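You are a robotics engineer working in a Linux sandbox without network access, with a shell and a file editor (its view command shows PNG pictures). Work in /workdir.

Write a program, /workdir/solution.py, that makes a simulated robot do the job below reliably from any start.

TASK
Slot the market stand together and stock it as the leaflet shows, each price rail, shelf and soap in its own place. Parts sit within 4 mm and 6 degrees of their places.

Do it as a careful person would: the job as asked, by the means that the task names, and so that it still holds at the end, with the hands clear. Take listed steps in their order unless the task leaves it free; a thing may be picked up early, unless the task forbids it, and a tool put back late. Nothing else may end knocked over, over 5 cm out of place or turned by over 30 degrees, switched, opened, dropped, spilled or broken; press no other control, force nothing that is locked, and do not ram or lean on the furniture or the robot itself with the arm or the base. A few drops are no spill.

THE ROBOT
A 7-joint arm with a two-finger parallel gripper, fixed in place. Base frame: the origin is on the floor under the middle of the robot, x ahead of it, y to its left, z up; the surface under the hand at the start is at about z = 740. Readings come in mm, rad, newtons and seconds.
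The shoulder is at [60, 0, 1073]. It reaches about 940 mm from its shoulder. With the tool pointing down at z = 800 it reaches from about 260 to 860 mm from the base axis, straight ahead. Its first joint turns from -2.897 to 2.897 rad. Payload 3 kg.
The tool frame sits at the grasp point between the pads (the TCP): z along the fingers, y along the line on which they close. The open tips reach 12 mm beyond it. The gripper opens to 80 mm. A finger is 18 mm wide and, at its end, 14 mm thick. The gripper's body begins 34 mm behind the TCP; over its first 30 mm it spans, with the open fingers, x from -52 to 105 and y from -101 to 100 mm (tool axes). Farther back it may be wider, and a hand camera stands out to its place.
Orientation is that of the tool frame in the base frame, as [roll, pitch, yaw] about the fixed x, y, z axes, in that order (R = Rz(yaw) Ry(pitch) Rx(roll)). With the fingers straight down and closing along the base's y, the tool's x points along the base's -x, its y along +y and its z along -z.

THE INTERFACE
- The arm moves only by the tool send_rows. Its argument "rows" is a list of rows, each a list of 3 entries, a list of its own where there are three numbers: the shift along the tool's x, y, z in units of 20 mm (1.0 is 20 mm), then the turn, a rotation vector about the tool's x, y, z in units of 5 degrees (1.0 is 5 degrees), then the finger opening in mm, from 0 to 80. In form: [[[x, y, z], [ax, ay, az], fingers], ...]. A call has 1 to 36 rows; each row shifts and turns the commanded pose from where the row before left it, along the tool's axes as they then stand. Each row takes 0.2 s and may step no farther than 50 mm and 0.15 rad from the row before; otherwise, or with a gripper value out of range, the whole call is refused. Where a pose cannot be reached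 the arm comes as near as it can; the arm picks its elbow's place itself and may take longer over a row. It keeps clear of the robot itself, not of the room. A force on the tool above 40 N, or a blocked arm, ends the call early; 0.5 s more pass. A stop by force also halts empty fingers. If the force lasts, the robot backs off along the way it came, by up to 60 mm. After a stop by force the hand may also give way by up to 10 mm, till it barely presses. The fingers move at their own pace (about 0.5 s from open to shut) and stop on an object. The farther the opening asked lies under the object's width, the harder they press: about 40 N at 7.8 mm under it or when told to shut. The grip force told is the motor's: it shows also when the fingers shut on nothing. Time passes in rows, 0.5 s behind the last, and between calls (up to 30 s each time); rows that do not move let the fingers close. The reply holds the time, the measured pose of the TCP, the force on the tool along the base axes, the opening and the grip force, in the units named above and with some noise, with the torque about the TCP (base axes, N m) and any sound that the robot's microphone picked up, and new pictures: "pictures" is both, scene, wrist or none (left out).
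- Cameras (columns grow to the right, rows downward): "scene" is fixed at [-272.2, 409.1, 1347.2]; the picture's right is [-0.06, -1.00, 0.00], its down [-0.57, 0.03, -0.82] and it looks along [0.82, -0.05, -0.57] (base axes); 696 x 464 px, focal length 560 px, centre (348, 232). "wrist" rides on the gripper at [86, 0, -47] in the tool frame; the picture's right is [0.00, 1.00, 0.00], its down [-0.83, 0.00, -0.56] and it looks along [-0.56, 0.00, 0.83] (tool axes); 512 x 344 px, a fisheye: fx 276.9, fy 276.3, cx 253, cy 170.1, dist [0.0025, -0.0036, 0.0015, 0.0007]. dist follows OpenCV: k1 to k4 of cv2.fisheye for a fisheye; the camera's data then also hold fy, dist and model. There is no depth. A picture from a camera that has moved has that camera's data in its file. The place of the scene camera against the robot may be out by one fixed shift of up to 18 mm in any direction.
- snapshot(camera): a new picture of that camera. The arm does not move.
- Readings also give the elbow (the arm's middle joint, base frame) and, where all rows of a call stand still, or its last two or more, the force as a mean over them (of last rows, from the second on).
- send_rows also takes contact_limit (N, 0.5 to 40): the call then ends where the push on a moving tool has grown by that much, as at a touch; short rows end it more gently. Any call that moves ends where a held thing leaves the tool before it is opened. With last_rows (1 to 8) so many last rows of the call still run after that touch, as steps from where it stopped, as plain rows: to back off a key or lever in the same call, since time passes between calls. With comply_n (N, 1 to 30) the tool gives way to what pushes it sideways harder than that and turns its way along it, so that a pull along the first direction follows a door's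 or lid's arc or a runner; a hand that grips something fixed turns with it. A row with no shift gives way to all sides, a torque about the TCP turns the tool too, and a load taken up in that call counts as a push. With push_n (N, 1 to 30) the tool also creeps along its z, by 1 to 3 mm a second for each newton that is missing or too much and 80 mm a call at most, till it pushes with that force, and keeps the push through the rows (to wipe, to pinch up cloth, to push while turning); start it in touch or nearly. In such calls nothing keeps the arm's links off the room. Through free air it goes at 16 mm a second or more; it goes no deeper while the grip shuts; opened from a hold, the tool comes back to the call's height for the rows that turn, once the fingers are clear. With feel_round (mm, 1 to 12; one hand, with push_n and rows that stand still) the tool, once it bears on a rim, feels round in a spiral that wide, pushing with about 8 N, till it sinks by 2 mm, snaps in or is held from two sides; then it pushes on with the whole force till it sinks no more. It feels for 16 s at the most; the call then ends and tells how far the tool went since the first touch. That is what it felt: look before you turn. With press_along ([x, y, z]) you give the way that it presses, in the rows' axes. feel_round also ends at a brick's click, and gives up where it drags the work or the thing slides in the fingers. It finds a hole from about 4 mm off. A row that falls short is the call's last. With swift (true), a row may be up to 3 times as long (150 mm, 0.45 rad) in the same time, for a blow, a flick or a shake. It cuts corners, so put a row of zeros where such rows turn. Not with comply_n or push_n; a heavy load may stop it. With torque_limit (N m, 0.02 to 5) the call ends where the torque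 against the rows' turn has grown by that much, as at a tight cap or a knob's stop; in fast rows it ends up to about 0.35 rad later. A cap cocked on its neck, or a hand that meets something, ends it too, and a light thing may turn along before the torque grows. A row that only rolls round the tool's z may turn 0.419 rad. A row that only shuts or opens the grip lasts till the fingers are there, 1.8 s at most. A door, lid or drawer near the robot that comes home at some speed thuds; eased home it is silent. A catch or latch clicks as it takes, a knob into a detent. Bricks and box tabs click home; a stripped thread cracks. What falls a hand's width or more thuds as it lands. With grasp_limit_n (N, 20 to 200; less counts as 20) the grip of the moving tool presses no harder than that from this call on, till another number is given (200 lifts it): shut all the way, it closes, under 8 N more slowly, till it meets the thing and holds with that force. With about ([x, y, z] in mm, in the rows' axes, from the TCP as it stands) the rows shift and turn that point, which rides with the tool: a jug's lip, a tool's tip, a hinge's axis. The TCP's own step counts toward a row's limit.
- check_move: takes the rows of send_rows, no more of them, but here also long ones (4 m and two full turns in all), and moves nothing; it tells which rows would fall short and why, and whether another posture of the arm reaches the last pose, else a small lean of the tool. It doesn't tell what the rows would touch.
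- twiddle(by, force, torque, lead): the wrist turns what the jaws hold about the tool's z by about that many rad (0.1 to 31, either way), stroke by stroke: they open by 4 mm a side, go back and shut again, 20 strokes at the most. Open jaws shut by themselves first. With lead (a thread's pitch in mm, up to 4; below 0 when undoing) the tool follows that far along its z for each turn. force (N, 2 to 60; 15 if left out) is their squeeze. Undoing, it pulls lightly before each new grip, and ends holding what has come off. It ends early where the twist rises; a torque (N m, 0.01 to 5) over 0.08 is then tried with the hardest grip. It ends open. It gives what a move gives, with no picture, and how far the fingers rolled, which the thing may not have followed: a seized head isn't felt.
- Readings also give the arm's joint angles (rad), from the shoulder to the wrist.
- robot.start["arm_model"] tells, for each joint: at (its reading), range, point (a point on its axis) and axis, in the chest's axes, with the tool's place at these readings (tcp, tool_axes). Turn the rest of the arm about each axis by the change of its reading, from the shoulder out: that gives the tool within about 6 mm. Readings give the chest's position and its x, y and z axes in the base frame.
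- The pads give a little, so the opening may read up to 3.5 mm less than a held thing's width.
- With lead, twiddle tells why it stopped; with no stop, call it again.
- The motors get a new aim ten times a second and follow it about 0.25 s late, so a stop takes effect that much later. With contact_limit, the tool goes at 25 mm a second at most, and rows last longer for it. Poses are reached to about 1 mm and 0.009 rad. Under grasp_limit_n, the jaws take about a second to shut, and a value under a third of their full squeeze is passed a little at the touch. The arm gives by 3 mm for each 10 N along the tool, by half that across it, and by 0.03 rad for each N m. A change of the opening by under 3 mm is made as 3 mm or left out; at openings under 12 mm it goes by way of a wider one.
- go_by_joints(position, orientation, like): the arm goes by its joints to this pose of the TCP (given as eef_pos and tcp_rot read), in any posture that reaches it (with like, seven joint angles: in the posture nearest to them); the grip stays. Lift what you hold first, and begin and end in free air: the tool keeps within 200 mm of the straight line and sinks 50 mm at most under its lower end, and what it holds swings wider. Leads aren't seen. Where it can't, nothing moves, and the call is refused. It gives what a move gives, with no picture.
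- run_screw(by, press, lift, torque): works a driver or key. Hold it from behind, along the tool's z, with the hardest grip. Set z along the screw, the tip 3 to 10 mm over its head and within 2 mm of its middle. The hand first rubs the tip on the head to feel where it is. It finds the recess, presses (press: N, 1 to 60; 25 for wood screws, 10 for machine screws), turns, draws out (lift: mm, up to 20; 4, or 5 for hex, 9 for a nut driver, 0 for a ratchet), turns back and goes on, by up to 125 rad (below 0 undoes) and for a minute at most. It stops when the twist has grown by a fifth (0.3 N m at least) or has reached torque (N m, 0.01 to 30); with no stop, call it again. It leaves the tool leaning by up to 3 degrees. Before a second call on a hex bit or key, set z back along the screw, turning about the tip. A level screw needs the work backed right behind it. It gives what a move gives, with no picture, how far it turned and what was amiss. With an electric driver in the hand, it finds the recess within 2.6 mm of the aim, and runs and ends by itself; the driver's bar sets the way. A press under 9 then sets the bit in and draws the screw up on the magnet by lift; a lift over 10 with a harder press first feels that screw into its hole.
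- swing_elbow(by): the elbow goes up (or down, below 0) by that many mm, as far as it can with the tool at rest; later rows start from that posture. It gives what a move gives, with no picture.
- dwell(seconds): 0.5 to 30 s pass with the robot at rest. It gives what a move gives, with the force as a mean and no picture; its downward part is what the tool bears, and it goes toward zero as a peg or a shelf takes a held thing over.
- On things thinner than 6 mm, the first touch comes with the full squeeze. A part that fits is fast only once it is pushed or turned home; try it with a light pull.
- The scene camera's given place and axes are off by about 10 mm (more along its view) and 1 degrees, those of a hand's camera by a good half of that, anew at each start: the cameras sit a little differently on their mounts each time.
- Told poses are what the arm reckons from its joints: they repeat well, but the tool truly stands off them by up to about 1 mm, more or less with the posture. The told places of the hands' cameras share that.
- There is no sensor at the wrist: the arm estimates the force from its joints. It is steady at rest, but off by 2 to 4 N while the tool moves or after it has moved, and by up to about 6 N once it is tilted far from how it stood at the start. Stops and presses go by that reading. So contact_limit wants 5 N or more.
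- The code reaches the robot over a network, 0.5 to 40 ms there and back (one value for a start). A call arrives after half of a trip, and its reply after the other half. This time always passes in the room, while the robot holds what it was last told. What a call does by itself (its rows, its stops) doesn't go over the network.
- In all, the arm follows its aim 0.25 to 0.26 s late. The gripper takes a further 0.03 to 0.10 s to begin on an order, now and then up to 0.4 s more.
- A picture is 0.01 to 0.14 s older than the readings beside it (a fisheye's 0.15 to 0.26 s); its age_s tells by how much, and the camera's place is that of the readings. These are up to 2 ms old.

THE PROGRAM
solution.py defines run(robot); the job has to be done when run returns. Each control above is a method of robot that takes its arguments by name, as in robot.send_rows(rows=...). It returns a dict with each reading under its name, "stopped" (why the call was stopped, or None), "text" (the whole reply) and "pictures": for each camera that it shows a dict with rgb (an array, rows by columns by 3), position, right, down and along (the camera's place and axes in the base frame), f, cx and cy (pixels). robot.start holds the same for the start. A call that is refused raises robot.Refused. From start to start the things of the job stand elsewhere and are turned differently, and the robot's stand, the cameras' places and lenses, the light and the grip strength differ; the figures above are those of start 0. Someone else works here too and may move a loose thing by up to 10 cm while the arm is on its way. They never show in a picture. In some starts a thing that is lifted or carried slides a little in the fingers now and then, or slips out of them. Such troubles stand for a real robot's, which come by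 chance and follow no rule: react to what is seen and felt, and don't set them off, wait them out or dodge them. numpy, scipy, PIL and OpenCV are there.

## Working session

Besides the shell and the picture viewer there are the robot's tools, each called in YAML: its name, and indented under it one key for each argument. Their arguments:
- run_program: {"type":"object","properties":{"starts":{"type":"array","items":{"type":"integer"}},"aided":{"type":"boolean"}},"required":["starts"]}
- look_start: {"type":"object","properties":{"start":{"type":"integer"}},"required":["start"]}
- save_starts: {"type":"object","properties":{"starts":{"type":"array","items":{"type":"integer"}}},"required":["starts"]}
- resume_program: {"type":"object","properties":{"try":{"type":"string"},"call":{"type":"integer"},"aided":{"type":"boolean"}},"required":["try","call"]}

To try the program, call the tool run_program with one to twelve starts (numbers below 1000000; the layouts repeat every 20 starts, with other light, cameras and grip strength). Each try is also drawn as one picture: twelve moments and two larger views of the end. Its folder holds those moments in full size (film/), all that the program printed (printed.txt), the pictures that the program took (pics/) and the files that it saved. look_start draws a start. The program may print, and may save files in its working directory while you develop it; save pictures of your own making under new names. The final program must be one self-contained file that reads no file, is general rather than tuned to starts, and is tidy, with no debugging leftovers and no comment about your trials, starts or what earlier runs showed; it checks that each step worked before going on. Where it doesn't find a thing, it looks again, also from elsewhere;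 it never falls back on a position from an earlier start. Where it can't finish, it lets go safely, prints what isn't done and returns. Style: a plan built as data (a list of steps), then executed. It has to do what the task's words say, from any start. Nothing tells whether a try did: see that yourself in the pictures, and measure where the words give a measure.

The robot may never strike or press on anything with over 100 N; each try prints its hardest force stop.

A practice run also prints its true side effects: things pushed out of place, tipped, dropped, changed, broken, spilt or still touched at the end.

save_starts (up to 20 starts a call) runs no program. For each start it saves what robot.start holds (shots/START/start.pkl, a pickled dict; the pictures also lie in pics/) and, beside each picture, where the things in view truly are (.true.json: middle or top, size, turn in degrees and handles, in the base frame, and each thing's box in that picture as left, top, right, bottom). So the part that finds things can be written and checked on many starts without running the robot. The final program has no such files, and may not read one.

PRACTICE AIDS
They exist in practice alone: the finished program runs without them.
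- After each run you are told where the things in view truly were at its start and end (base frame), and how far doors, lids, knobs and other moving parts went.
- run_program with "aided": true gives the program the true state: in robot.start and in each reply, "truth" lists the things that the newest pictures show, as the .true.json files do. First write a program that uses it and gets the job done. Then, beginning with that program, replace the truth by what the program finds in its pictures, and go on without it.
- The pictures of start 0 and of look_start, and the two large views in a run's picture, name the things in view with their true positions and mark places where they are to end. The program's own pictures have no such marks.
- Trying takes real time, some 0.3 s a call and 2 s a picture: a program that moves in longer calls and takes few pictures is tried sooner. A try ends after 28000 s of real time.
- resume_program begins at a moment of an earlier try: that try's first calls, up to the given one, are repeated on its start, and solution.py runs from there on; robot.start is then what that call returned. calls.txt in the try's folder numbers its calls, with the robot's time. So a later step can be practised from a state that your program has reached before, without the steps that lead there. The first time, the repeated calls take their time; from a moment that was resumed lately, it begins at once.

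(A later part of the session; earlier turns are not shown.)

```bash
cd /workdir; ls; wc -l src/*.py; cat dev/t28.py
```

```text
dev
pics
runs
shots
solution.py
src
start0
v
  109 src/a_geometry.py
  306 src/b_shapes.py
  273 src/c_camera.py
  125 src/d_search.py
  126 src/e_arm.py
  239 src/f_bench.py
  122 src/g_grips.py
  164 src/h_hand.py
  192 src/i_job.py
 1656 total
from state import *
from scipy.optimize import least_squares
def make(ware,p):
    w,d,lay,a,b,rim,fl=p
    out=prism(oblong(0,0,w,d),2,0,9); top=out[:,2,2]>0.5; side=out[top].copy()
    out[top,4:]=0; side[:,0,2]=lay; side[:,2]=side[:,3]; side[:,4]=4*UP; side[:,5]=-5*UP
    out[out[:,2,2]<-0.5,5]=5*UP
    pk=[oblong(x,0,a,b) if ware=='soap' else circle(x,a) for x in POCKETS[ware]]
    return np.vstack([out,side]+[prism(q,2,fl,rim,hole=True) for q in pk])
for ware,p0 in (('soap',[229.9,49.9,5,41.6,21.8,8.3,5]),('candle',[229.9,49.9,5,20.8,20,8.3,5]),('tin',[229.9,49.9,5,18.8,20,8.3,5])):
  for run in ('011_start32','011_start22','011_start26','011_start30'):
    G=Log(run); kind=ware+' shelf'; shape=SHAPES[kind]; V=[]
    for n,f in enumerate(G.L['fits']):
        if f['name']==kind and len(f['views'])==2 and not f['hand']:
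            f,_,views,others=G.fit(n); V.append((views,f['T'],others)); break
    for n,f in enumerate(G.L['fits']):
        if f['name']=='stand' and f['sigma'][0]==1 and len(f['shape'][0])==len(shape.boxes) and abs(f['shape'][0][:,:,0].max()-115)<.1 and len(V)<3:
            f,sh,views,others=G.fit(n); lo=sh.low
            if abs(lo[2]-{'tin':56,'soap':96,'candle':136}[ware])<1: V.append((views,f['T']@pose(0,lo[1]+25,lo[2]),others))
    x=np.r_[p0,np.zeros(6*len(V))].astype(float)
    for it in range(3):
        E=make(ware,x[:7]); sh=Shape(shape.boxes,E); M=[]
        for j,(views,T,others) in enumerate(V):
            Tx=T@twist(x[7+6*j:13+6*j])
            for v in views:
                sh.edges=E; e,room=visible_edges(v,Shape(shape.boxes[:1]*[1,1,.9],E),Tx,others)
                idx=cKDTree(E.reshape(len(E),-1)).query(e.reshape(len(e),-1))[1]
                M.append((j,T,v,idx,*match_edges(v,e,room,Tx,3)))
        x0=x.copy(); D=[]
        for i in range(7):
            q=x[:7].copy(); q[i]-=1e-3; Q=make(ware,q); D.append((E[:,0]-Q[:,0])/1e-3 if len(Q)==len(E) else 0*E[:,0])
        def res(x):
            Pp=E[:,0]+np.tensordot(x[:7]-x0[:7],np.array(D),1)
            return np.concatenate([((v.project(apply(T@twist(x[7+6*j:13+6*j]),Pp[idx]))-seen)*nn).sum(1)*w for j,T,v,idx,seen,nn,w in M]+[(x-x0)[:7]*0.1,x[7:]*np.tile([.1,.1,1,300,300,10],len(V))])
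        x=least_squares(res,x,loss='soft_l1',f_scale=0.4).x
    print(ware,run[-2:],len(V),x[:7],'med',np.median(abs(res(x))).round(2),(abs(res(x))<1).mean().round(2))
```

```bash
cd /workdir; cat src/a_geometry.py src/b_shapes.py
```

```text
"""Slot the market stand together and stock it as its leaflet shows.

The hand camera is calibrated on the stand's base, every part is found by its colour and
measured by fitting its edges, and a plan of steps (part, seat) is carried out.  Each part
is measured again in the hand just above its seat, felt home, and checked by eye.
Lengths are in mm; a pose is a 4 x 4 matrix; a part's origin is the middle of its underside.
"""
import copy
import itertools
from contextlib import suppress
from dataclasses import dataclass, field
from functools import cache, cached_property

import cv2
import numpy as np
from scipy.ndimage import map_coordinates
from scipy.spatial import ConvexHull, cKDTree
from scipy.spatial.transform import Rotation

# ---------------------------------------------------------------- poses

UP = np.array([0.0, 0.0, 1.0])


def pose(x=0.0, y=0.0, z=0.0, yaw=0.0, pitch=0.0, roll=0.0):
    """A pose from a place and angles in degrees."""
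    T = np.eye(4)
    T[:3, :3] = Rotation.from_euler("xyz", [roll, pitch, yaw], degrees=True).as_matrix()
    T[:3, 3] = x, y, z
    return T


def twist(v):
    """A pose from a shift and a rotation vector; of several rows, one pose each."""
    T = np.zeros((*v.shape[:-1], 4, 4))
    T[..., :3, :3] = cv2.Rodrigues(v[3:])[0] if v.ndim == 1 else Rotation.from_rotvec(v[:, 3:]).as_matrix()
    T[..., :3, 3], T[..., 3, 3] = v[..., :3], 1.0
    return T


def untwist(T):
    return np.r_[T[:3, 3], Rotation.from_matrix(T[:3, :3]).as_rotvec()]


def inv(T):
    out = np.eye(4)
    out[:3, :3] = T[:3, :3].T
    out[:3, 3] = -T[:3, :3].T @ T[:3, 3]
    return out


def apply(T, points):
    return np.asarray(points, float) @ T[:3, :3].T + T[:3, 3]


def apply_each(poses, points):
    return points @ poses[:, :3, :3].transpose(0, 2, 1) + poses[:, None, :3, 3]


def shifted(T, by):
    """T moved along the base axes."""
    out = T.copy()
    out[:3, 3] += by
    return out


def raised(T, dz):
    return shifted(T, dz * UP)


def between(A, B, s):
    """The pose a share s of the way from A to B."""
    return A @ twist(s * untwist(inv(A) @ B))


def yaw_of(T):
    return float(np.degrees(np.arctan2(T[1, 0], T[0, 0])))


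def tilt_of(T):
    return float(np.degrees(np.arccos(np.clip(T[2, 2], -1, 1))))


def upright(T, z):
    return pose(T[0, 3], T[1, 3], z, yaw_of(T))


def turned_like(T, like):
    """T or T turned half round, whichever is nearer to `like`."""
    return T @ pose(yaw=180 * round(wrap(yaw_of(like) - yaw_of(T)) / 180))


def wrap(angle, period=360.0):
    return (angle + period / 2) % period - period / 2


def unit(v):
    return v / (np.linalg.norm(v, axis=-1, keepdims=True) + 1e-12)


def gap(A, B):
    """Distance between two poses' origins."""
    return float(np.linalg.norm(A[:3, 3] - B[:3, 3]))


def turn_between(A, B):
    return float(np.degrees(np.linalg.norm(untwist(inv(A) @ B)[3:])))


# ---------------------------------------------------------------- the parts' shapes

GROOVE_X = 96.0                       # the side panels stand this far from the middle
GROOVE_FLOOR, RACK_FLOOR = 5.0, 4.0
RISERS = (-90.0, -38.0, 14.0)         # where each step of a panel begins ...
TREADS = (51.0, 91.0, 131.0)          # ... and how high it is
POST_Y, POST_TOP, POST_SLOT_Y, POST_SLOT_FLOOR = 66.0, 191.0, 78.0, 171.0
SLOT_AT, TAB_AT, TAB_HEIGHT, CHAMFER = 9.0, 25.0, 8.0, 1.2
RAIL_HEIGHT, SIGN_HEIGHT, SIGN_NOTCH = 34.0, 80.0, 16.0
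SHELF_THICK, POCKET_FLOOR = 9.0, 5.0
POCKETS = {"tin": (-60.0, 0.0, 60.0), "soap": (-60.0, 0.0, 60.0), "candle": (-42.0, 42.0)}
PANEL_PITCH = 52.0                    # in their rack
FAR = 30.0                            # clearances count up to this
PLAN_SCALE = 0.342                    # of the leaflet's view from above


@dataclass
class Shape:
    """Boxes that fill a thing, points on its edges and coloured points on its faces.

    An edge row holds the point, the edge's direction, the normals of the two faces that
    meet there and a vector across each of these faces.
    """
    boxes: np.ndarray
    edges: np.ndarray
    paint: list = field(default_factory=list)
    round: bool = False
    colour: str = None                # beside every edge, if there is one such

    def __post_init__(self):
        self.boxes = np.array(self.boxes, float).reshape(-1, 2, 3)
        self.low, self.high = self.boxes[:, 0].min(0), self.boxes[:, 1].max(0)
        self.middle = (self.low + self.high) / 2
        self.radius = float(np.linalg.norm(self.high - self.middle))

    @cached_property
    def skin(self):
        points = np.vstack([box_skin(*box, max(5.0, self.radius / 30)) for box in self.boxes])
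        if self.round:
            points[:, :2] = unit(points[:, :2]) * abs(points[:, :2]).max(1, keepdims=True)
        return np.vstack([points, self.boxes.mean(1)])

    def distance(self, points):
        """How near the nearest of the points comes; below zero if it is inside."""
        near = points[(abs(points - self.middle) < self.high - self.middle + FAR).all(1)]
        if self.round:
            near = np.c_[np.linalg.norm(near[:, :2], axis=1), 0 * near[:, 0], near[:, 2]]
        out = np.maximum(self.boxes[:, 0] - near[:, None], near[:, None] - self.boxes[:, 1])
        lengths = np.linalg.norm(np.maximum(out, 0), axis=-1) + np.minimum(out.max(-1), 0)
        return float(lengths.min(initial=FAR))

    def lowest(self, T):
        """The height of its lowest point at the pose T."""
        halves = np.diff(self.boxes, axis=1)[:, 0] / 2
        drops = halves @ abs(T[2, :3])
        if self.round:
            drops = halves[:, 0] * np.linalg.norm(T[2, :2]) + halves[:, 2] * abs(T[2, 2])
        return float((apply(T, self.boxes.mean(1))[:, 2] - drops).min())


def lattice(low, high, step):
    axes = [np.linspace(a, b, int(np.ceil((b - a) / step)) + 1) for a, b in zip(low, high)]
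    return np.stack(np.meshgrid(*axes, indexing="ij"), -1).reshape(-1, len(axes))


def box_skin(low, high, step=9.0):
    points = lattice(low, high, step)
    return points[((points == low) | (points == high)).any(1)]


def edge(a, b, normals, across, margin=1.5, least=4):
    length = np.linalg.norm(b - a)
    margin = min(margin, length / 2)
    count = 1 if length < 3 else max(least, int(length / 3))
    at = margin + (length - 2 * margin) * (np.arange(count) + 0.5) / count
    along = (b - a) / length
    return [[a + s * along, along, *normals, *across] for s in at]


def prism(outline, axis, low, high, smooth=False, hole=False, least=4):
    """Edges of an anticlockwise outline drawn out along an axis; of a hole, those round its floor."""
    others = [i for i in range(3) if i != axis]
    up = np.eye(3)[axis]
    corners = np.zeros((len(outline), 3))
    corners[:, others] = outline
    sides = np.roll(corners, -1, 0) - corners
    normals = np.zeros_like(sides)
    normals[:, others] = unit(sides[:, others[::-1]] * [1, -1]) * (-1 if hole else 1)
    depth, rows = (high - low) * up, []
    for i, (a, side, n) in enumerate(zip(corners, sides, normals)):
        if hole:
            rows += edge(a + high * up, a + side + high * up, (up, n), (0 * n, 0 * n))
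            rows += edge(a + low * up, a + side + low * up, (n, n), (8 * n, 8 * n))
            continue
        rows += edge(a + high * up, a + side + high * up, (up, n), (-8 * n, -depth))
        rows += edge(a + low * up, a + side + low * up, (-up, n), (-8 * n, depth))
        flat = smooth or n @ normals[i - 1] > 0.9
        across = (0 * side, 0 * side) if flat else (side, -sides[i - 1])
        rows += edge(a + low * up, a + high * up, (n, normals[i - 1]), across, 1.0, least)
    return np.array(rows)


def chamfered(outline, sizes):
    """The outline with each corner cut off by its size."""
    outline = np.array(outline, float)
    before, after = unit(np.roll(outline, 1, 0) - outline), unit(np.roll(outline, -1, 0) - outline)
    return np.array([point for corner, size, *sides in zip(outline, sizes, before, after)
                     for point in ([corner + size * side for side in sides] if size else [corner])])


def oblong(x, y, width, depth):
    return np.array([[-1, -1], [1, -1], [1, 1], [-1, 1]]) * [width / 2, depth / 2] + [x, y]


def circle(x, radius, count=56):
    angles = 2 * np.pi * np.arange(count) / count
    return np.c_[x + radius * np.cos(angles), radius * np.sin(angles)]


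def level(outline, z):
    return np.c_[outline, np.full(len(outline), z)]


def base_shape():
    top = lattice((-116, -94, 20), (116, 94, 20), 22)
    ends = np.vstack([lattice((x, -84, 20), (x, 84, 20), 14) for x in (-GROOVE_X, GROOVE_X)])
    around = box_skin(np.array([-130.0, -108, 0]), np.array([130.0, 108, 40]), 20)
    around = around[(around[:, 2] == 20)] * [1, 1, 0.5]
    paint = [("walnut", top[abs(abs(top[:, 0]) - GROOVE_X) > 8], 1.0), ("dark", ends, 0.3),
             ("table", around, 0.7)]
    return Shape([(-122, -100, 0), (122, 100, 20)], prism(oblong(0, 0, 244, 200), 2, 0, 20), paint)


def panel_shape():
    top, boxes = [], []
    for y, z in zip(RISERS, TREADS):
        slot, tab, floor = y + SLOT_AT, y + TAB_AT, z - RAIL_HEIGHT / 2
        top += [(y, z), (slot - 3.3, z), (slot - 3.3, floor), (slot + 3.3, floor), (slot + 3.3, z),
                (tab - 8, z), (tab - 8, z + TAB_HEIGHT), (tab + 8, z + TAB_HEIGHT), (tab + 8, z),
                (y + 52, z)]
    floor = POST_SLOT_FLOOR
    top += [(POST_Y, POST_TOP), (74.7, POST_TOP), (74.7, floor), (81.3, floor), (81.3, POST_TOP),
            (90, POST_TOP)]
    for (y0, z0), (y1, _) in zip(top, top[1:]):
        if y1 > y0:
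            boxes.append([(-3, y0, 0), (3, y1, z0)])
    inside = np.vstack([lattice((0, a[1] + 2, b[2] - 3), (0, b[1] - 2, b[2] - 3), 8) for a, b in boxes]
                       + [lattice((0, y, 26), (0, y, z), 16)
                          for y, z in ((-87, 45), (-35, 85), (17, 125), (69, 185), (87, 185))])
    beside = np.vstack([lattice((0, y + 8, z + 22), (0, y + 40, z + 22), 10)
                        for y, z in zip(RISERS, TREADS)] + [lattice((0, 98, 30), (0, 98, 190), 16)])
    leads = CHAMFER * np.array([0, 1, 0, 0, 1, 0, 1, 1, 0, 0] * 3 + [0, 1, 0, 0, 1, 0, 0, 0])
    edges = prism(chamfered([*top, (90, 0), (-90, 0)], leads)[::-1], 0, -3, 3)
    return Shape(boxes, edges, [("birch", inside, 1.0), ("birch", beside, -0.3)], colour="birch")


def plate_shape(colour, height, notch, arch=0.0):
    """A price rail or the sign: a plate along x with two notches in its lower edge."""
    foot = [(-112, 0)]
    for x in (-GROOVE_X, GROOVE_X):
        foot += [(x - 3.3, 0), (x - 3.3, notch), (x + 3.3, notch), (x + 3.3, 0)]
    xs = 112 * np.cos(np.linspace(0, np.pi, 13 if arch else 2))
    zs = height - arch * (1 - np.sqrt(1 - (xs / 112) ** 2))
    boxes = [[(x1, -3, 0), (x0, 3, min(z0, z1))] for x0, x1, z0, z1 in zip(xs, xs[1:], zs, zs[1:])]
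    edges = prism(np.array(foot + [(112, 0)] + list(zip(xs, zs))), 1, -3, 3, least=12)
    brow = height - arch - 2
    inside = lattice((-109, 0, brow), (109, 0, brow), 6)
    if arch:
        inside = np.vstack([inside, lattice((-50, 0, height - 5), (50, 0, height - 5), 10)])
    beyond = np.array([(s * x, 0, brow) for s in (-1, 1) for x in (116, 120, 124)])
    return Shape(boxes, edges, [(colour, inside, 1.0), (colour, beyond, -0.2)], colour=colour)


def shelf_shape(ware):
    pockets = [oblong(x, 0, 41.6, 21.8) if ware == "soap" else circle(x, 18.7 if ware == "tin" else 20.6)
               for x in POCKETS[ware]]
    edges = [prism(oblong(0, 0, 230, 50), 2, 0, SHELF_THICK)]
    edges += [prism(p, 2, POCKET_FLOOR, SHELF_THICK, hole=True) for p in pockets]
    top = lattice((-111, -22, SHELF_THICK), (111, 22, SHELF_THICK), 7.5)
    inward = np.max([[cv2.pointPolygonTest(p.astype(np.float32), (x, y), True) for x, y, _ in top]
                     for p in pockets], 0)
    paint = [("walnut", top[inward < -2], 0.6), ("birch", top[inward > 3] - 2 * UP, 0.6),
             ("birch", top[inward < -2], -0.6)]
    half = pockets[0][:, 1].max()
    xs = [-115, *(f(p[:, 0]) for p in pockets for f in (min, max)), 115]
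    boxes = [[(-115, -25, 0), (115, 25, POCKET_FLOOR)]]
    boxes += [[(-115, y0, 0), (115, y1, SHELF_THICK)] for y0, y1 in ((-25, -half), (half, 25))]
    boxes += [[(x0, -25, 0), (x1, 25, SHELF_THICK)] for x0, x1 in zip(xs[::2], xs[1::2])]
    return Shape(boxes, np.vstack(edges), paint)


def soap_shape(colour):
    inside = lattice((-18, -8, 4), (18, 8, 45), 12)
    beside = level(circle(0, 1, 16) * [29, 17], 46)
    return Shape([(-20, -10, 0), (20, 10, 46)], prism(oblong(0, 0, 39.1, 19.2), 2, 1.6, 45.7),
                 [(colour, inside, 1.2), (colour, beside, -0.3)], colour=colour)


def candle_shape():
    inside = np.vstack([level(circle(0, r, 12), z) for r, z in ((18, 5), (18, 24), (18, 43), (8, 43))])
    return Shape([(-20, -20, 0), (20, 20, 43.5)], prism(circle(0, 19.8), 2, 2.3, 43.2, smooth=True),
                 [("lilac", inside, 1.2), ("lilac", level(circle(0, 26, 16), 43), -0.3)], True, "lilac")


def tin_shape():
    """Its metal mirrors what stands round it, so only the lid's label gives an edge."""
    edges = prism(circle(0, 15.7), 2, 0, 22, smooth=True)
    edges = edges[edges[:, 2, 2] > 0.5]
    edges[:, 3], edges[:, 4:] = UP, 6 * edges[:, 3:4]
    inside = np.vstack([level(circle(0, r, 14), 22) for r in (14, 11, 6)])
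    return Shape([(-18, -18, 0), (18, 18, 22)], edges,
                 [("label", inside, 1.2), ("label", level(circle(0, 23, 16), 22), -1.0)], True, "label")


def leaflet_shape():
    """The board, about the middle of its view from above, which lies in the x-y plane."""
    rim = oblong(0, 0, 244 * PLAN_SCALE, 200 * PLAN_SCALE)
    ring = np.vstack([np.linspace(a, b, 8) for a, b in zip(rim, np.roll(rim, 1, 0))])
    edges = prism(rim, 2, -1, 0)
    edges = edges[edges[:, 2, 2] > 0.5]
    edges[:, 3], edges[:, 4:] = UP, 6 * edges[:, 3:4]
    dots = PLAN_SCALE * np.array([(x, y + TAB_AT, 0) for x in (-54, -48, 48, 54) for y in RISERS])
    paint = [("ink", level(0.9 * ring, 0), 0.4), ("paper", level(1.14 * ring, 0), 0.4), ("ware", dots, 0.4)]
    return Shape([(-315, -50, -8), (113, 300, -0.5)], edges, paint)


def block(width, depth, height):
    return Shape([(-width / 2, -depth / 2, 0), (width / 2, depth / 2, height)],
                 prism(oblong(0, 0, width, depth), 2, 0, height))


def edges_at(edges, T):
    return edges @ T[:3, :3].T + np.outer(np.eye(6)[0], T[:3, 3])


def joined(pieces):
    """One shape from pairs of a shape and its pose, all square to each other."""
    boxes, edges, paint = [], [], []
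    for shape, T in pieces:
        boxes.append(np.sort(apply(T, shape.boxes), axis=1))
        edges.append(edges_at(shape.edges, T))
        paint += [(colour, apply(T, points), weight / len(pieces)) for colour, points, weight in shape.paint]
    return Shape(np.vstack(boxes), np.vstack(edges), paint)


def panel_pair_shape():
    """Both panels, as they stand in their rack."""
    shape = joined([(panel_shape(), pose(x, 0, RACK_FLOOR)) for x in (-PANEL_PITCH / 2, PANEL_PITCH / 2)])
    rack = [lattice((x, -94, 20), (x, 94, 20), 16) for x in (-38, 38)] + [lattice((-16, -94, 20), (16, -60, 20), 12)]
    shape.paint.append(("grey", np.vstack(rack), 0.6))
    return shape


SOAPS = ("green", "pink", "blue")
RAIL_COLOUR = {"tin": "yellow", "soap": "teal", "candle": "purple"}
SHAPES = {
    "base": base_shape(),
    "panel": panel_shape(),
    "sign": plate_shape("rose", SIGN_HEIGHT, SIGN_NOTCH, arch=20.0),
    "candle": candle_shape(),
    "tin": tin_shape(),
    "leaflet": leaflet_shape(),
    "panel pair": panel_pair_shape(),
    **{f"{ware} rail": plate_shape(colour, RAIL_HEIGHT, RAIL_HEIGHT / 2) for ware, colour in RAIL_COLOUR.items()},
    **{f"{ware} shelf": shelf_shape(ware) for ware in POCKETS},
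    **{f"{colour} soap": soap_shape(colour) for colour in SOAPS},
}


@cache
def hand_shape(opening):
    """The gripper in the tool frame: body, cameras, wrist and fingers."""
    boxes = [[(-22, -101, -60), (22, 101, -34)], [(-32, -103, -125), (32, 103, -60)],
             [(-55, -48, -125), (-22, 48, -52)], [(68, -17, -75), (106, 17, -33)],
             [(32, -10, -125), (90, 10, -75)], [(-65, -65, -300), (65, 65, -125)]]
    for side in (-1, 1):
        for inner, outer, half, z0, z1 in ((0, 14, 9, -8, 12), (5, 20, 10, -15, -8), (8, 27, 11, -34, -15)):
            y0, y1 = sorted((side * (opening / 2 + inner), side * (opening / 2 + outer)))
            boxes.append([(-half, y0, z0), (half, y1, z1)])
    return Shape(boxes, np.zeros((0, 6, 3)))


@dataclass(eq=False)
class Thing:
    kind: str
    shape: Shape
    T: np.ndarray
    seat: np.ndarray = None       # its pose in the base's frame, once it has been put there

    @property
    def family(self):
        return self.kind.split()[-1]

    @property
    def middle(self):
        return apply(self.T, self.shape.middle)


def clearance(shape, T, things):
    """The room between a shape at T and the things."""
    middle, back = apply(T, shape.middle), inv(T)
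    points = [apply(back @ thing.T, thing.shape.skin) for thing in things
              if np.linalg.norm(thing.middle - middle) < thing.shape.radius + shape.radius + FAR]
    return shape.distance(np.vstack(points)) if points else FAR
```

```bash
cd /workdir; cat src/c_camera.py src/d_search.py
```

```text
# ---------------------------------------------------------------- pictures and edge fitting


class View:
    """One picture.  `mount` is shared by a camera's pictures and holds its calibration."""

    def __init__(self, picture, mount=None, tool=None, opening=80.0):
        self.rgb = np.asarray(picture["rgb"])
        self.smooth = cv2.GaussianBlur(self.rgb.astype(np.float32), (0, 0), 0.7)
        u, _, vt = np.linalg.svd(np.array([picture["right"], picture["down"], picture["along"]]).T)
        self.told = np.eye(4)
        self.told[:3, :3], self.told[:3, 3] = u @ vt, picture["position"]
        self.focal = np.array([picture["f"], picture.get("fy", picture["f"])])
        self.centre = np.array([picture["cx"], picture["cy"]])
        self.dist = picture["dist"] if picture.get("model") == "fisheye" else None
        self.mount = np.zeros(6) if mount is None else mount
        self.tool, self.opening = tool, opening
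        self.classes = self.free = None

    @property
    def T(self):
        return self.told @ twist(self.mount)

    def from_tool(self):
        """The same picture with the tool's frame for the base frame."""
        view = copy.copy(self)
        view.told, view.tool = inv(self.tool) @ self.told, np.eye(4)
        return view

    def project(self, points):
        local = apply(inv(self.T), points)
        if self.dist is None:
            return local[..., :2] / np.maximum(local[..., 2:], 1e-3) * self.focal + self.centre
        r = np.hypot(local[..., 0], local[..., 1]) + 1e-9
        angle = np.arctan2(r, local[..., 2])
        bent = angle * np.polyval([*self.dist[::-1], 1.0], angle ** 2)
        return local[..., :2] * (bent / r)[..., None] * self.focal + self.centre

    def rays(self, pixels):
        flat = (np.asarray(pixels, float) - self.centre) / self.focal
        if self.dist is not None:
            bent = np.linalg.norm(flat, axis=-1, keepdims=True) + 1e-9
            angle = bent / np.polyval([*self.dist[::-1], 1.0], bent ** 2)
            flat = flat / bent * np.tan(angle)
        return unit(np.concatenate([flat, np.ones_like(flat[..., :1])], -1)) @ self.T[:3, :3].T

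    def on_level(self, pixels, z):
        """Where the pixels' rays meet the height z; far away where they don't."""
        rays, eye = self.rays(pixels), self.T[:3, 3]
        return eye + rays * ((z - eye[2]) / np.minimum(rays[..., 2:], -1e-3))

    def inside(self, pixels, margin=3):
        size = np.array(self.rgb.shape[1::-1])
        return ((pixels >= margin) & (pixels <= size - 1 - margin)).all(-1)

    def across(self, edges, T):
        """The pixels of the edge points of a thing at T, and the unit vectors across the edges there."""
        points = apply(T, edges[:, 0])
        pixels = self.project(points)
        tangent = unit(self.project(points + 0.2 * edges[:, 1] @ T[:3, :3].T) - pixels)
        return pixels, tangent[:, ::-1] * [1, -1]

    def colours(self, pixels):
        return np.stack([map_coordinates(self.smooth[..., c], [pixels[..., 1], pixels[..., 0]],
                                         order=1, mode="nearest") for c in range(3)], -1)

    def beside(self, colour, pixels, normal):
        """1 where the colour lies on either side of the pixels, much less where it doesn't."""
        if colour is None:
            return 1.0
        sides = [map_coordinates(self.classes[colour], np.moveaxis(side[..., ::-1], -1, 0), order=1)
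                 for side in (pixels + 1.5 * normal, pixels - 1.5 * normal)]
        return np.clip(0.15 + 2 * np.maximum(*sides), 0, 1)

    def hidden(self, points, shape, T, grow):
        """Which points lie behind a shape whose boxes are grown by `grow`."""
        eye, local = apply(inv(T), self.T[:3, 3]), apply(inv(T), points)
        low, high = shape.boxes[:, 0] - grow, shape.boxes[:, 1] + grow
        apart = ((eye < low) | (eye > high)).any(1)
        rate = 1 / (local - eye + 1e-9)[:, None]
        t0, t1 = (low[apart] - eye) * rate, (high[apart] - eye) * rate
        enter, leave = np.minimum(t0, t1).max(-1), np.maximum(t0, t1).min(-1)
        return ((enter < leave) & (enter < 1) & (leave > 0)).any(1)

    def hand_mask(self, grow):
        """True in the pixels of the hand camera that the gripper may cover."""
        mask = np.zeros(self.rgb.shape[:2], np.uint8)
        if self.dist is not None:
            hand = hand_shape(round(self.opening))
            for low, high in hand.boxes[np.abs(hand.boxes[:, :, 0]).max(1) < 25]:
                pixels = self.project(apply(self.tool, box_skin(low - grow, high + grow)))
                corners = cv2.convexHull(pixels.astype(np.int32))
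                if high[1] - low[1] < 100:
                    cv2.fillConvexPoly(mask, corners, 1)
            rim = apply(self.tool, lattice((22 + grow, -110, -34 + grow), (22 + grow, 110, -34 + grow), 10))
            rim = np.vstack([self.project(rim), [(900, 900), (-400, 900)]])
            cv2.fillPoly(mask, [rim.astype(np.int32)], 1)
        return mask > 0


def visible_edges(view, shape, T, others=(), slack=1.0):
    """The edge rows that show clearly in a view, and how near each one's neighbour edge is."""
    edges = shape.edges
    world = edges_at(edges, T)
    points = world[:, 0]
    sight = unit(view.T[:3, 3] - points)
    facing = np.einsum("nk,njk->nj", sight, world[:, 2:4]) > 0
    pixels, normal = view.across(edges, T)
    widths = np.abs(np.einsum("njk,nk->nj", view.project(points[:, None] + world[:, 4:]) - pixels[:, None], normal))
    room = np.where(facing.all(1), widths.min(1), 99.0)
    keep = facing.any(1) & (room > 3.0) & view.inside(pixels, 5) & (abs((sight * world[:, 1]).sum(1)) < 0.97)
    index = np.flatnonzero(keep)
    column, row = np.round(pixels[index]).astype(int).T
    index = index[~view.hand_mask(slack)[row, column]]
    if len(shape.boxes) > 1:
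        index = index[~view.hidden(points[index], shape, T, -0.25)]
    for other in others:
        index = index[~view.hidden(points[index], other.shape, other.T, slack)]
    return edges[index], room[index]


def match_edges(view, edges, room, T, reach, colour=None):
    """Look across each edge for the picture's nearest clear step, best one beside the thing's colour."""
    pixels, normal = view.across(edges, T)
    offsets = np.arange(-reach - 1, reach + 1.01, 0.5)
    lines = pixels[:, None] + offsets[None, :, None] * normal[:, None]
    profile = view.colours(lines)
    step = np.linalg.norm(profile[:, 2:] - profile[:, :-2], axis=-1)
    left, middle, right = step[:, :-2], step[:, 1:-1], step[:, 2:]
    offsets = offsets[2:-2]
    peaks = (middle >= left) & (middle > right) & (abs(offsets) < np.maximum(room[:, None] * 0.6, 2))
    peaks = peaks * view.beside(colour, lines[:, 2:-2], normal[:, None])
    merit = peaks * np.sqrt(middle) * np.exp(-0.5 * (offsets / (0.8 * reach)) ** 2)
    best = np.arange(len(edges)), merit.argmax(1)
    left, middle, right = left[best], middle[best], right[best]
    offset = offsets[best[1]] + 0.25 * (left - right) / np.minimum(left - 2 * middle + right, -1e-6)
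    floor = 2.0 + 0.015 * profile.mean((1, 2))
    weight = np.clip(middle / floor - 1, 0, 3) / 3 * peaks[best]
    return pixels + np.clip(offset, -reach, reach)[:, None] * normal, normal, weight


def solve(residuals, x, sigma, weight, scale):
    """A few robust Gauss-Newton steps on x, which is drawn toward zero by the prior sigma."""
    steps = np.minimum(sigma, np.tile([0.1] * 3 + [1e-3] * 3, len(x) // 6))
    r = residuals(x)
    J = np.stack([(residuals(x + h * e) - r) / h for h, e in zip(steps, np.eye(len(x)))], 1)
    dx = np.zeros(len(x))
    for spread in (2 * scale, scale, scale, scale, scale):
        w = weight / (1 + ((r + J @ dx) / spread) ** 2) ** 2 / max(1.0, scale) ** 2
        information = J.T @ (J * w[:, None]) + np.diag(1 / sigma ** 2)
        dx = -np.linalg.solve(information, J.T @ (w * r) + x / sigma ** 2)
    return x + dx, r + J @ dx


@dataclass
class Fit:
    T: np.ndarray
    share: float          # of the edge points expected in view, those that were found
    count: int
    merit: float          # for comparing fits: the clear edge points found, less those missed

    @property
    def good(self):
        return self.share > 0.55 and self.count > 25


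def spread_of(x, y, z, roll, pitch, yaw):
    return np.r_[x, y, z, np.radians([roll, pitch, yaw])]


def pivot_of(shape, T):
    """An upright frame in the middle of a thing, square to it."""
    x, y, _ = T[:3, np.argmin(abs(T[2, :2]))]
    return pose(*apply(T, shape.middle), np.degrees(np.arctan2(y, x)))


def fit_edges(views, shape, T, sigma, others=(), reaches=(6, 4, 3, 2, 2), about=None, slack=1.0):
    """Refine the pose T, whose errors in the frame `about` are as large as sigma."""
    about = pivot_of(shape, T) if about is None else about
    x, found, local = np.zeros(6), Fit(T, 0.0, 0, -np.inf), inv(about) @ T

    def placed(x):
        return about @ twist(x) @ local

    for turn, reach in enumerate(reaches):
        if turn < 3:
            shown = [visible_edges(v, shape, placed(x), others, slack) for v in views]
        matches = [(v, e[:, 0], *match_edges(v, e, room, placed(x), reach, shape.colour))
                   for v, (e, room) in zip(views, shown) if len(e)]
        if not matches:
            break
        weight = np.concatenate([m[-1] for m in matches])

        def residuals(x):
            return np.concatenate([((v.project(apply(placed(x), p)) - seen) * n).sum(1)
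                                   for v, p, seen, n, _ in matches])

        x, r = solve(residuals, x, sigma, weight, reach / 2)
        hits = (abs(r) < 1.0) & (weight > 0)
        merit = np.sum(np.where(hits, np.minimum(2 * weight, 1) - r ** 2 / 2, -1)) - np.sum((x / sigma) ** 2) / 4
        found = Fit(placed(x), float(hits.mean()), int(hits.sum()), merit)
    return found


def edge_strength(view, shape, T, others, poses):
    """For each of the poses near T, the sum of the picture's steps in colour across the edges."""
    edges = visible_edges(view, shape, T, others)[0]
    edges = edges[::1 + len(edges) // 160]
    normal = view.across(edges, T)[1]
    pixels = view.project(apply_each(poses, edges[:, 0]))
    step = np.linalg.norm(view.colours(pixels + 2 * normal) - view.colours(pixels - 2 * normal), axis=-1)
    return np.where(view.inside(pixels), np.tanh(step / 12) * view.beside(shape.colour, pixels, normal), 0.4).sum(-1)


def fit_widely(views, shape, T, sigma, span, others=(), about=None):
    """Like fit_edges, where the pose T may also be out by as much as `span`."""
    about = pivot_of(shape, T) if about is None else about
    fits = [fit_edges(views, shape, T, sigma, others, reaches, about) for reaches in ((6, 4, 3, 2, 2), (2, 2, 2))]
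    best, random = max(fits, key=lambda fit: fit.merit), np.random.default_rng(0)
    for _ in range(3 * span.any()):
        steps = random.uniform(-1, 1, (2000, 6)) * (random.random((2000, 6)) < 0.6) * (span > 0)
        start = best.T if best.share > 0.4 else T
        poses = about @ twist(steps * span) @ inv(about) @ start
        scores = sum(edge_strength(view, shape, start, others, poses) for view in views)
        fits, tried = [], np.zeros(6)
        for _ in range(4):
            scores[abs(steps - tried).max(1) < 0.2] = -1
            tried = steps[scores.argmax()]
            fits.append(fit_edges(views, shape, poses[scores.argmax()], sigma, others, about=about))
        better = max(fits, key=lambda fit: fit.merit)
        if better.merit > best.merit + 4:
            best = better
        elif best.good:
            break
    return best


def align(view, things, middle):
    """Correct a camera's mount so that its picture agrees with the things round `middle`."""
    edges = [edges_at(visible_edges(view, thing.shape, thing.T, [t for t in things if t is not thing])[0], thing.T)
             for thing in things if thing.shape.paint]
    everything = Shape(np.zeros((2, 3)), np.vstack(edges))
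    fit = fit_widely([view], everything, np.eye(4), spread_of(15, 15, 15, 1, 1, 1), spread_of(50, 50, 0, 0, 0, 2),
                     about=pose(*middle))
    if fit.good:
        view.mount[:] = untwist(inv(view.told) @ inv(fit.T) @ view.T)


def calibrate(views, base_in_view, table, table_spread):
    """The camera's mount and the base's pose, from the base as each view alone shows it."""
    shape, mount, T = SHAPES["base"], views[0].mount, base_in_view[0]
    T = upright(T, table)
    sigma = np.r_[spread_of(12, 12, 12, 1.5, 1.5, 1.5), spread_of(60, 60, table_spread, 0.05, 0.05, 5)]
    x = np.r_[mount, np.zeros(6)]
    for reach in (3, 2, 2):
        matches = []
        for view, seen_at in zip(views, base_in_view):
            edges, room = visible_edges(view, shape, seen_at, slack=12.0)
            matches.append((view, edges[:, 0], *match_edges(view, edges, room, seen_at, reach)))

        def residuals(x):
            mount[:] = x[:6]
            return np.concatenate([((v.project(apply(T @ twist(x[6:]), p)) - seen) * n).sum(1)
                                   for v, p, seen, n, _ in matches])

        weight = np.concatenate([m[-1] for m in matches])
        for scale in (30, 8, 2, 1) if reach == 3 else (1,):
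            x = solve(residuals, x, sigma, weight, scale)[0]
        r = residuals(x)
        base_in_view = [T @ twist(x[6:])] * len(views)
    return base_in_view[0], float(np.mean((abs(r) < 1.0) & (weight > 0)))


# ---------------------------------------------------------------- finding things by their colours

# Log of red / green, log of blue / green and log brightness, each against the table's; their spreads.
COLOURS = {
    "table": ((0.00, 0.00, -0.15), (0.05, 0.04, 0.35)),
    "walnut": ((0.50, -0.40, -0.60), (0.05, 0.06, 0.22)),
    "dark": ((0.55, -0.50, -1.60), (0.20, 0.20, 0.30)),
    "birch": ((0.40, -0.46, -0.20), (0.04, 0.05, 0.27)),
    "grey": ((0.25, -0.18, -0.60), (0.05, 0.05, 0.30)),
    "paper": ((0.22, -0.21, 0.30), (0.05, 0.05, 0.25)),
    "yellow": ((0.38, -1.20, -0.08), (0.07, 0.25, 0.30)),
    "teal": ((-0.50, -0.15, -0.45), (0.13, 0.05, 0.30)),
    "purple": ((0.52, 0.41, -0.35), (0.07, 0.06, 0.25)),
    "rose": ((0.40, -0.15, 0.00), (0.05, 0.04, 0.28)),
    "lilac": ((0.41, 0.16, 0.05), (0.05, 0.05, 0.30)),
    "green": ((-0.30, -0.58, -0.55), (0.14, 0.14, 0.35)),
    "pink": ((0.65, 0.07, -0.05), (0.08, 0.05, 0.30)),
    "blue": ((-0.32, 0.27, -0.40), (0.10, 0.05, 0.35)),
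}


def tints(rgb):
    logs = np.log(rgb + 6.0)
    return np.stack([logs[..., 0] - logs[..., 1], logs[..., 2] - logs[..., 1], logs.mean(-1)], -1)


def bluish(rgb):
    tint = tints(rgb)
    return (tint[..., 1] - tint[..., 0] > 0.09) & (tint[..., 0] < -0.03)


def table_tint(views):
    pixels = np.vstack([view.smooth.reshape(-1, 3) for view in views])
    return np.median(tints(pixels[bluish(pixels)]), 0) if bluish(pixels).any() else np.zeros(3)


def classify(view, table):
    """Give the view, for each colour, a picture of how surely each pixel has it."""
    tint = (tints(view.smooth) - table).astype(np.float32)
    like = {name: np.exp(-0.5 * (((tint - np.float32(mean)) / np.float32(spread)) ** 2).sum(-1))
            for name, (mean, spread) in COLOURS.items()}
    total = sum(like.values()) + 0.004
    classes = {name: value / total for name, value in like.items()}
    glare = (view.smooth[..., 0] > 235) & (view.smooth[..., 1] > 205)
    classes["label"] = np.maximum(classes["yellow"], 0.7 * glare)
    classes["paper"] = np.maximum(classes["paper"], glare)
    classes["ink"] = classes["walnut"] + classes["dark"]
    classes["ware"] = sum(classes[name] for name in ("yellow", "lilac", *SOAPS))
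    view.classes, view.free = classes, ~view.hand_mask(2.0)


def sample(view, colour, points):
    """How surely the points have the colour in a view, and which of them it shows."""
    pixels = view.project(points)
    shown = view.inside(pixels, 0)
    column, row = np.moveaxis(np.round(pixels * shown[..., None]).astype(int), -1, 0)
    shown &= view.free[row, column]
    return view.classes[colour][row, column] * shown, shown


def likeness(views, shape, poses):
    """For each pose, how well the views bear out the shape's colours; about 1 at best."""
    score = np.zeros(len(poses))
    for colour, points, weight in shape.paint:
        points = points[::1 + len(points) // 90]
        world = apply_each(poses, points)
        hits, shown = np.sum([np.sum(sample(view, colour, world), -1) for view in views], 0)
        score += weight * hits / (shown + 0.15 * len(points))
    return score


def turned_to(rest, spots):
    """Poses for rows of x, y and yaw, of a thing whose height and tilt are those of `rest`."""
    poses = np.tile(np.eye(4), (len(spots), 1, 1))
    poses[:, :3, :3] = Rotation.from_euler("z", spots[:, 2:], degrees=True).as_matrix()
    poses[:, :2, 3] = spots[:, :2]
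    return poses @ rest


def score_map(views, shape, rest, low, high, cell=4.0):
    """The best rough score of a thing at rest at each spot of a box, and the x, y and yaw that give it."""
    pad = int(max(np.linalg.norm(points, axis=1).max() for _, points, _ in shape.paint) / cell) + 2
    xs, ys = (np.arange(a - pad * cell, b + (pad + 1) * cell, cell) for a, b in zip(low, high))
    grid = np.stack(np.meshgrid(xs, ys, indexing="ij"), -1)
    width, depth = len(xs) - 2 * pad, len(ys) - 2 * pad
    layers, probes = {}, []
    for colour, points, weight in shape.paint:
        points = apply(rest, points[::1 + len(points) // 70])
        for x, y, z in points:
            key = colour, round(z / 5) * 5
            if key not in layers:
                flat = level(grid.reshape(-1, 2), z)
                hits, shown = np.sum([sample(view, colour, flat) for view in views], 0)
                layers[key] = (hits / (shown + 0.15)).astype(np.float32).reshape(grid.shape[:2])
            probes.append((layers[key], np.float32(weight / len(points)), complex(x, y) / cell))
    best, best_yaw = np.full((width, depth), -9.0), np.zeros((width, depth))
    for yaw in [0.0] if shape.round else np.arange(-180, 180, 450 / min(shape.radius, 120)):
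        total, turn = np.zeros((width, depth), np.float32), np.exp(1j * np.radians(yaw))
        for layer, weight, point in probes:
            i, j = pad + round((turn * point).real), pad + round((turn * point).imag)
            total += weight * layer[i:i + width, j:j + depth]
        best_yaw[total > best] = yaw
        best = np.maximum(best, total)
    spots = np.dstack([grid[pad:-pad, pad:-pad], best_yaw])
    return best.ravel(), spots.reshape(-1, 3)


def search(views, shape, rest, low, high, allowed, keep=6):
    """The likeliest poses of a thing at rest, best first; `allowed` picks among rows of x, y."""
    scores, spots = score_map(views, shape, rest, low, high)
    chosen = allowed(spots[:, :2]) & (scores > 0.1)
    spots, found = spots[chosen][np.argsort(-scores[chosen])], []
    random = np.random.default_rng(0)
    while len(spots) and len(found) < keep:
        best = spots[0]
        spots = spots[np.linalg.norm((spots - best)[:, :2], axis=1) > 25]
        for spread in (4, 3, 2, 1):
            steps = random.normal(size=(60, 3)) * [spread, spread, spread * 50 / shape.radius * (not shape.round)]
            near = best + np.vstack([np.zeros(3), steps * random.integers(0, 2, steps.shape)])
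            scores = likeness(views, shape, turned_to(rest, near))
            best = near[scores.argmax()]
        found.append((float(scores.max()), turned_to(rest, best[None])[0]))
    return sorted(found, key=lambda entry: -entry[0])
```

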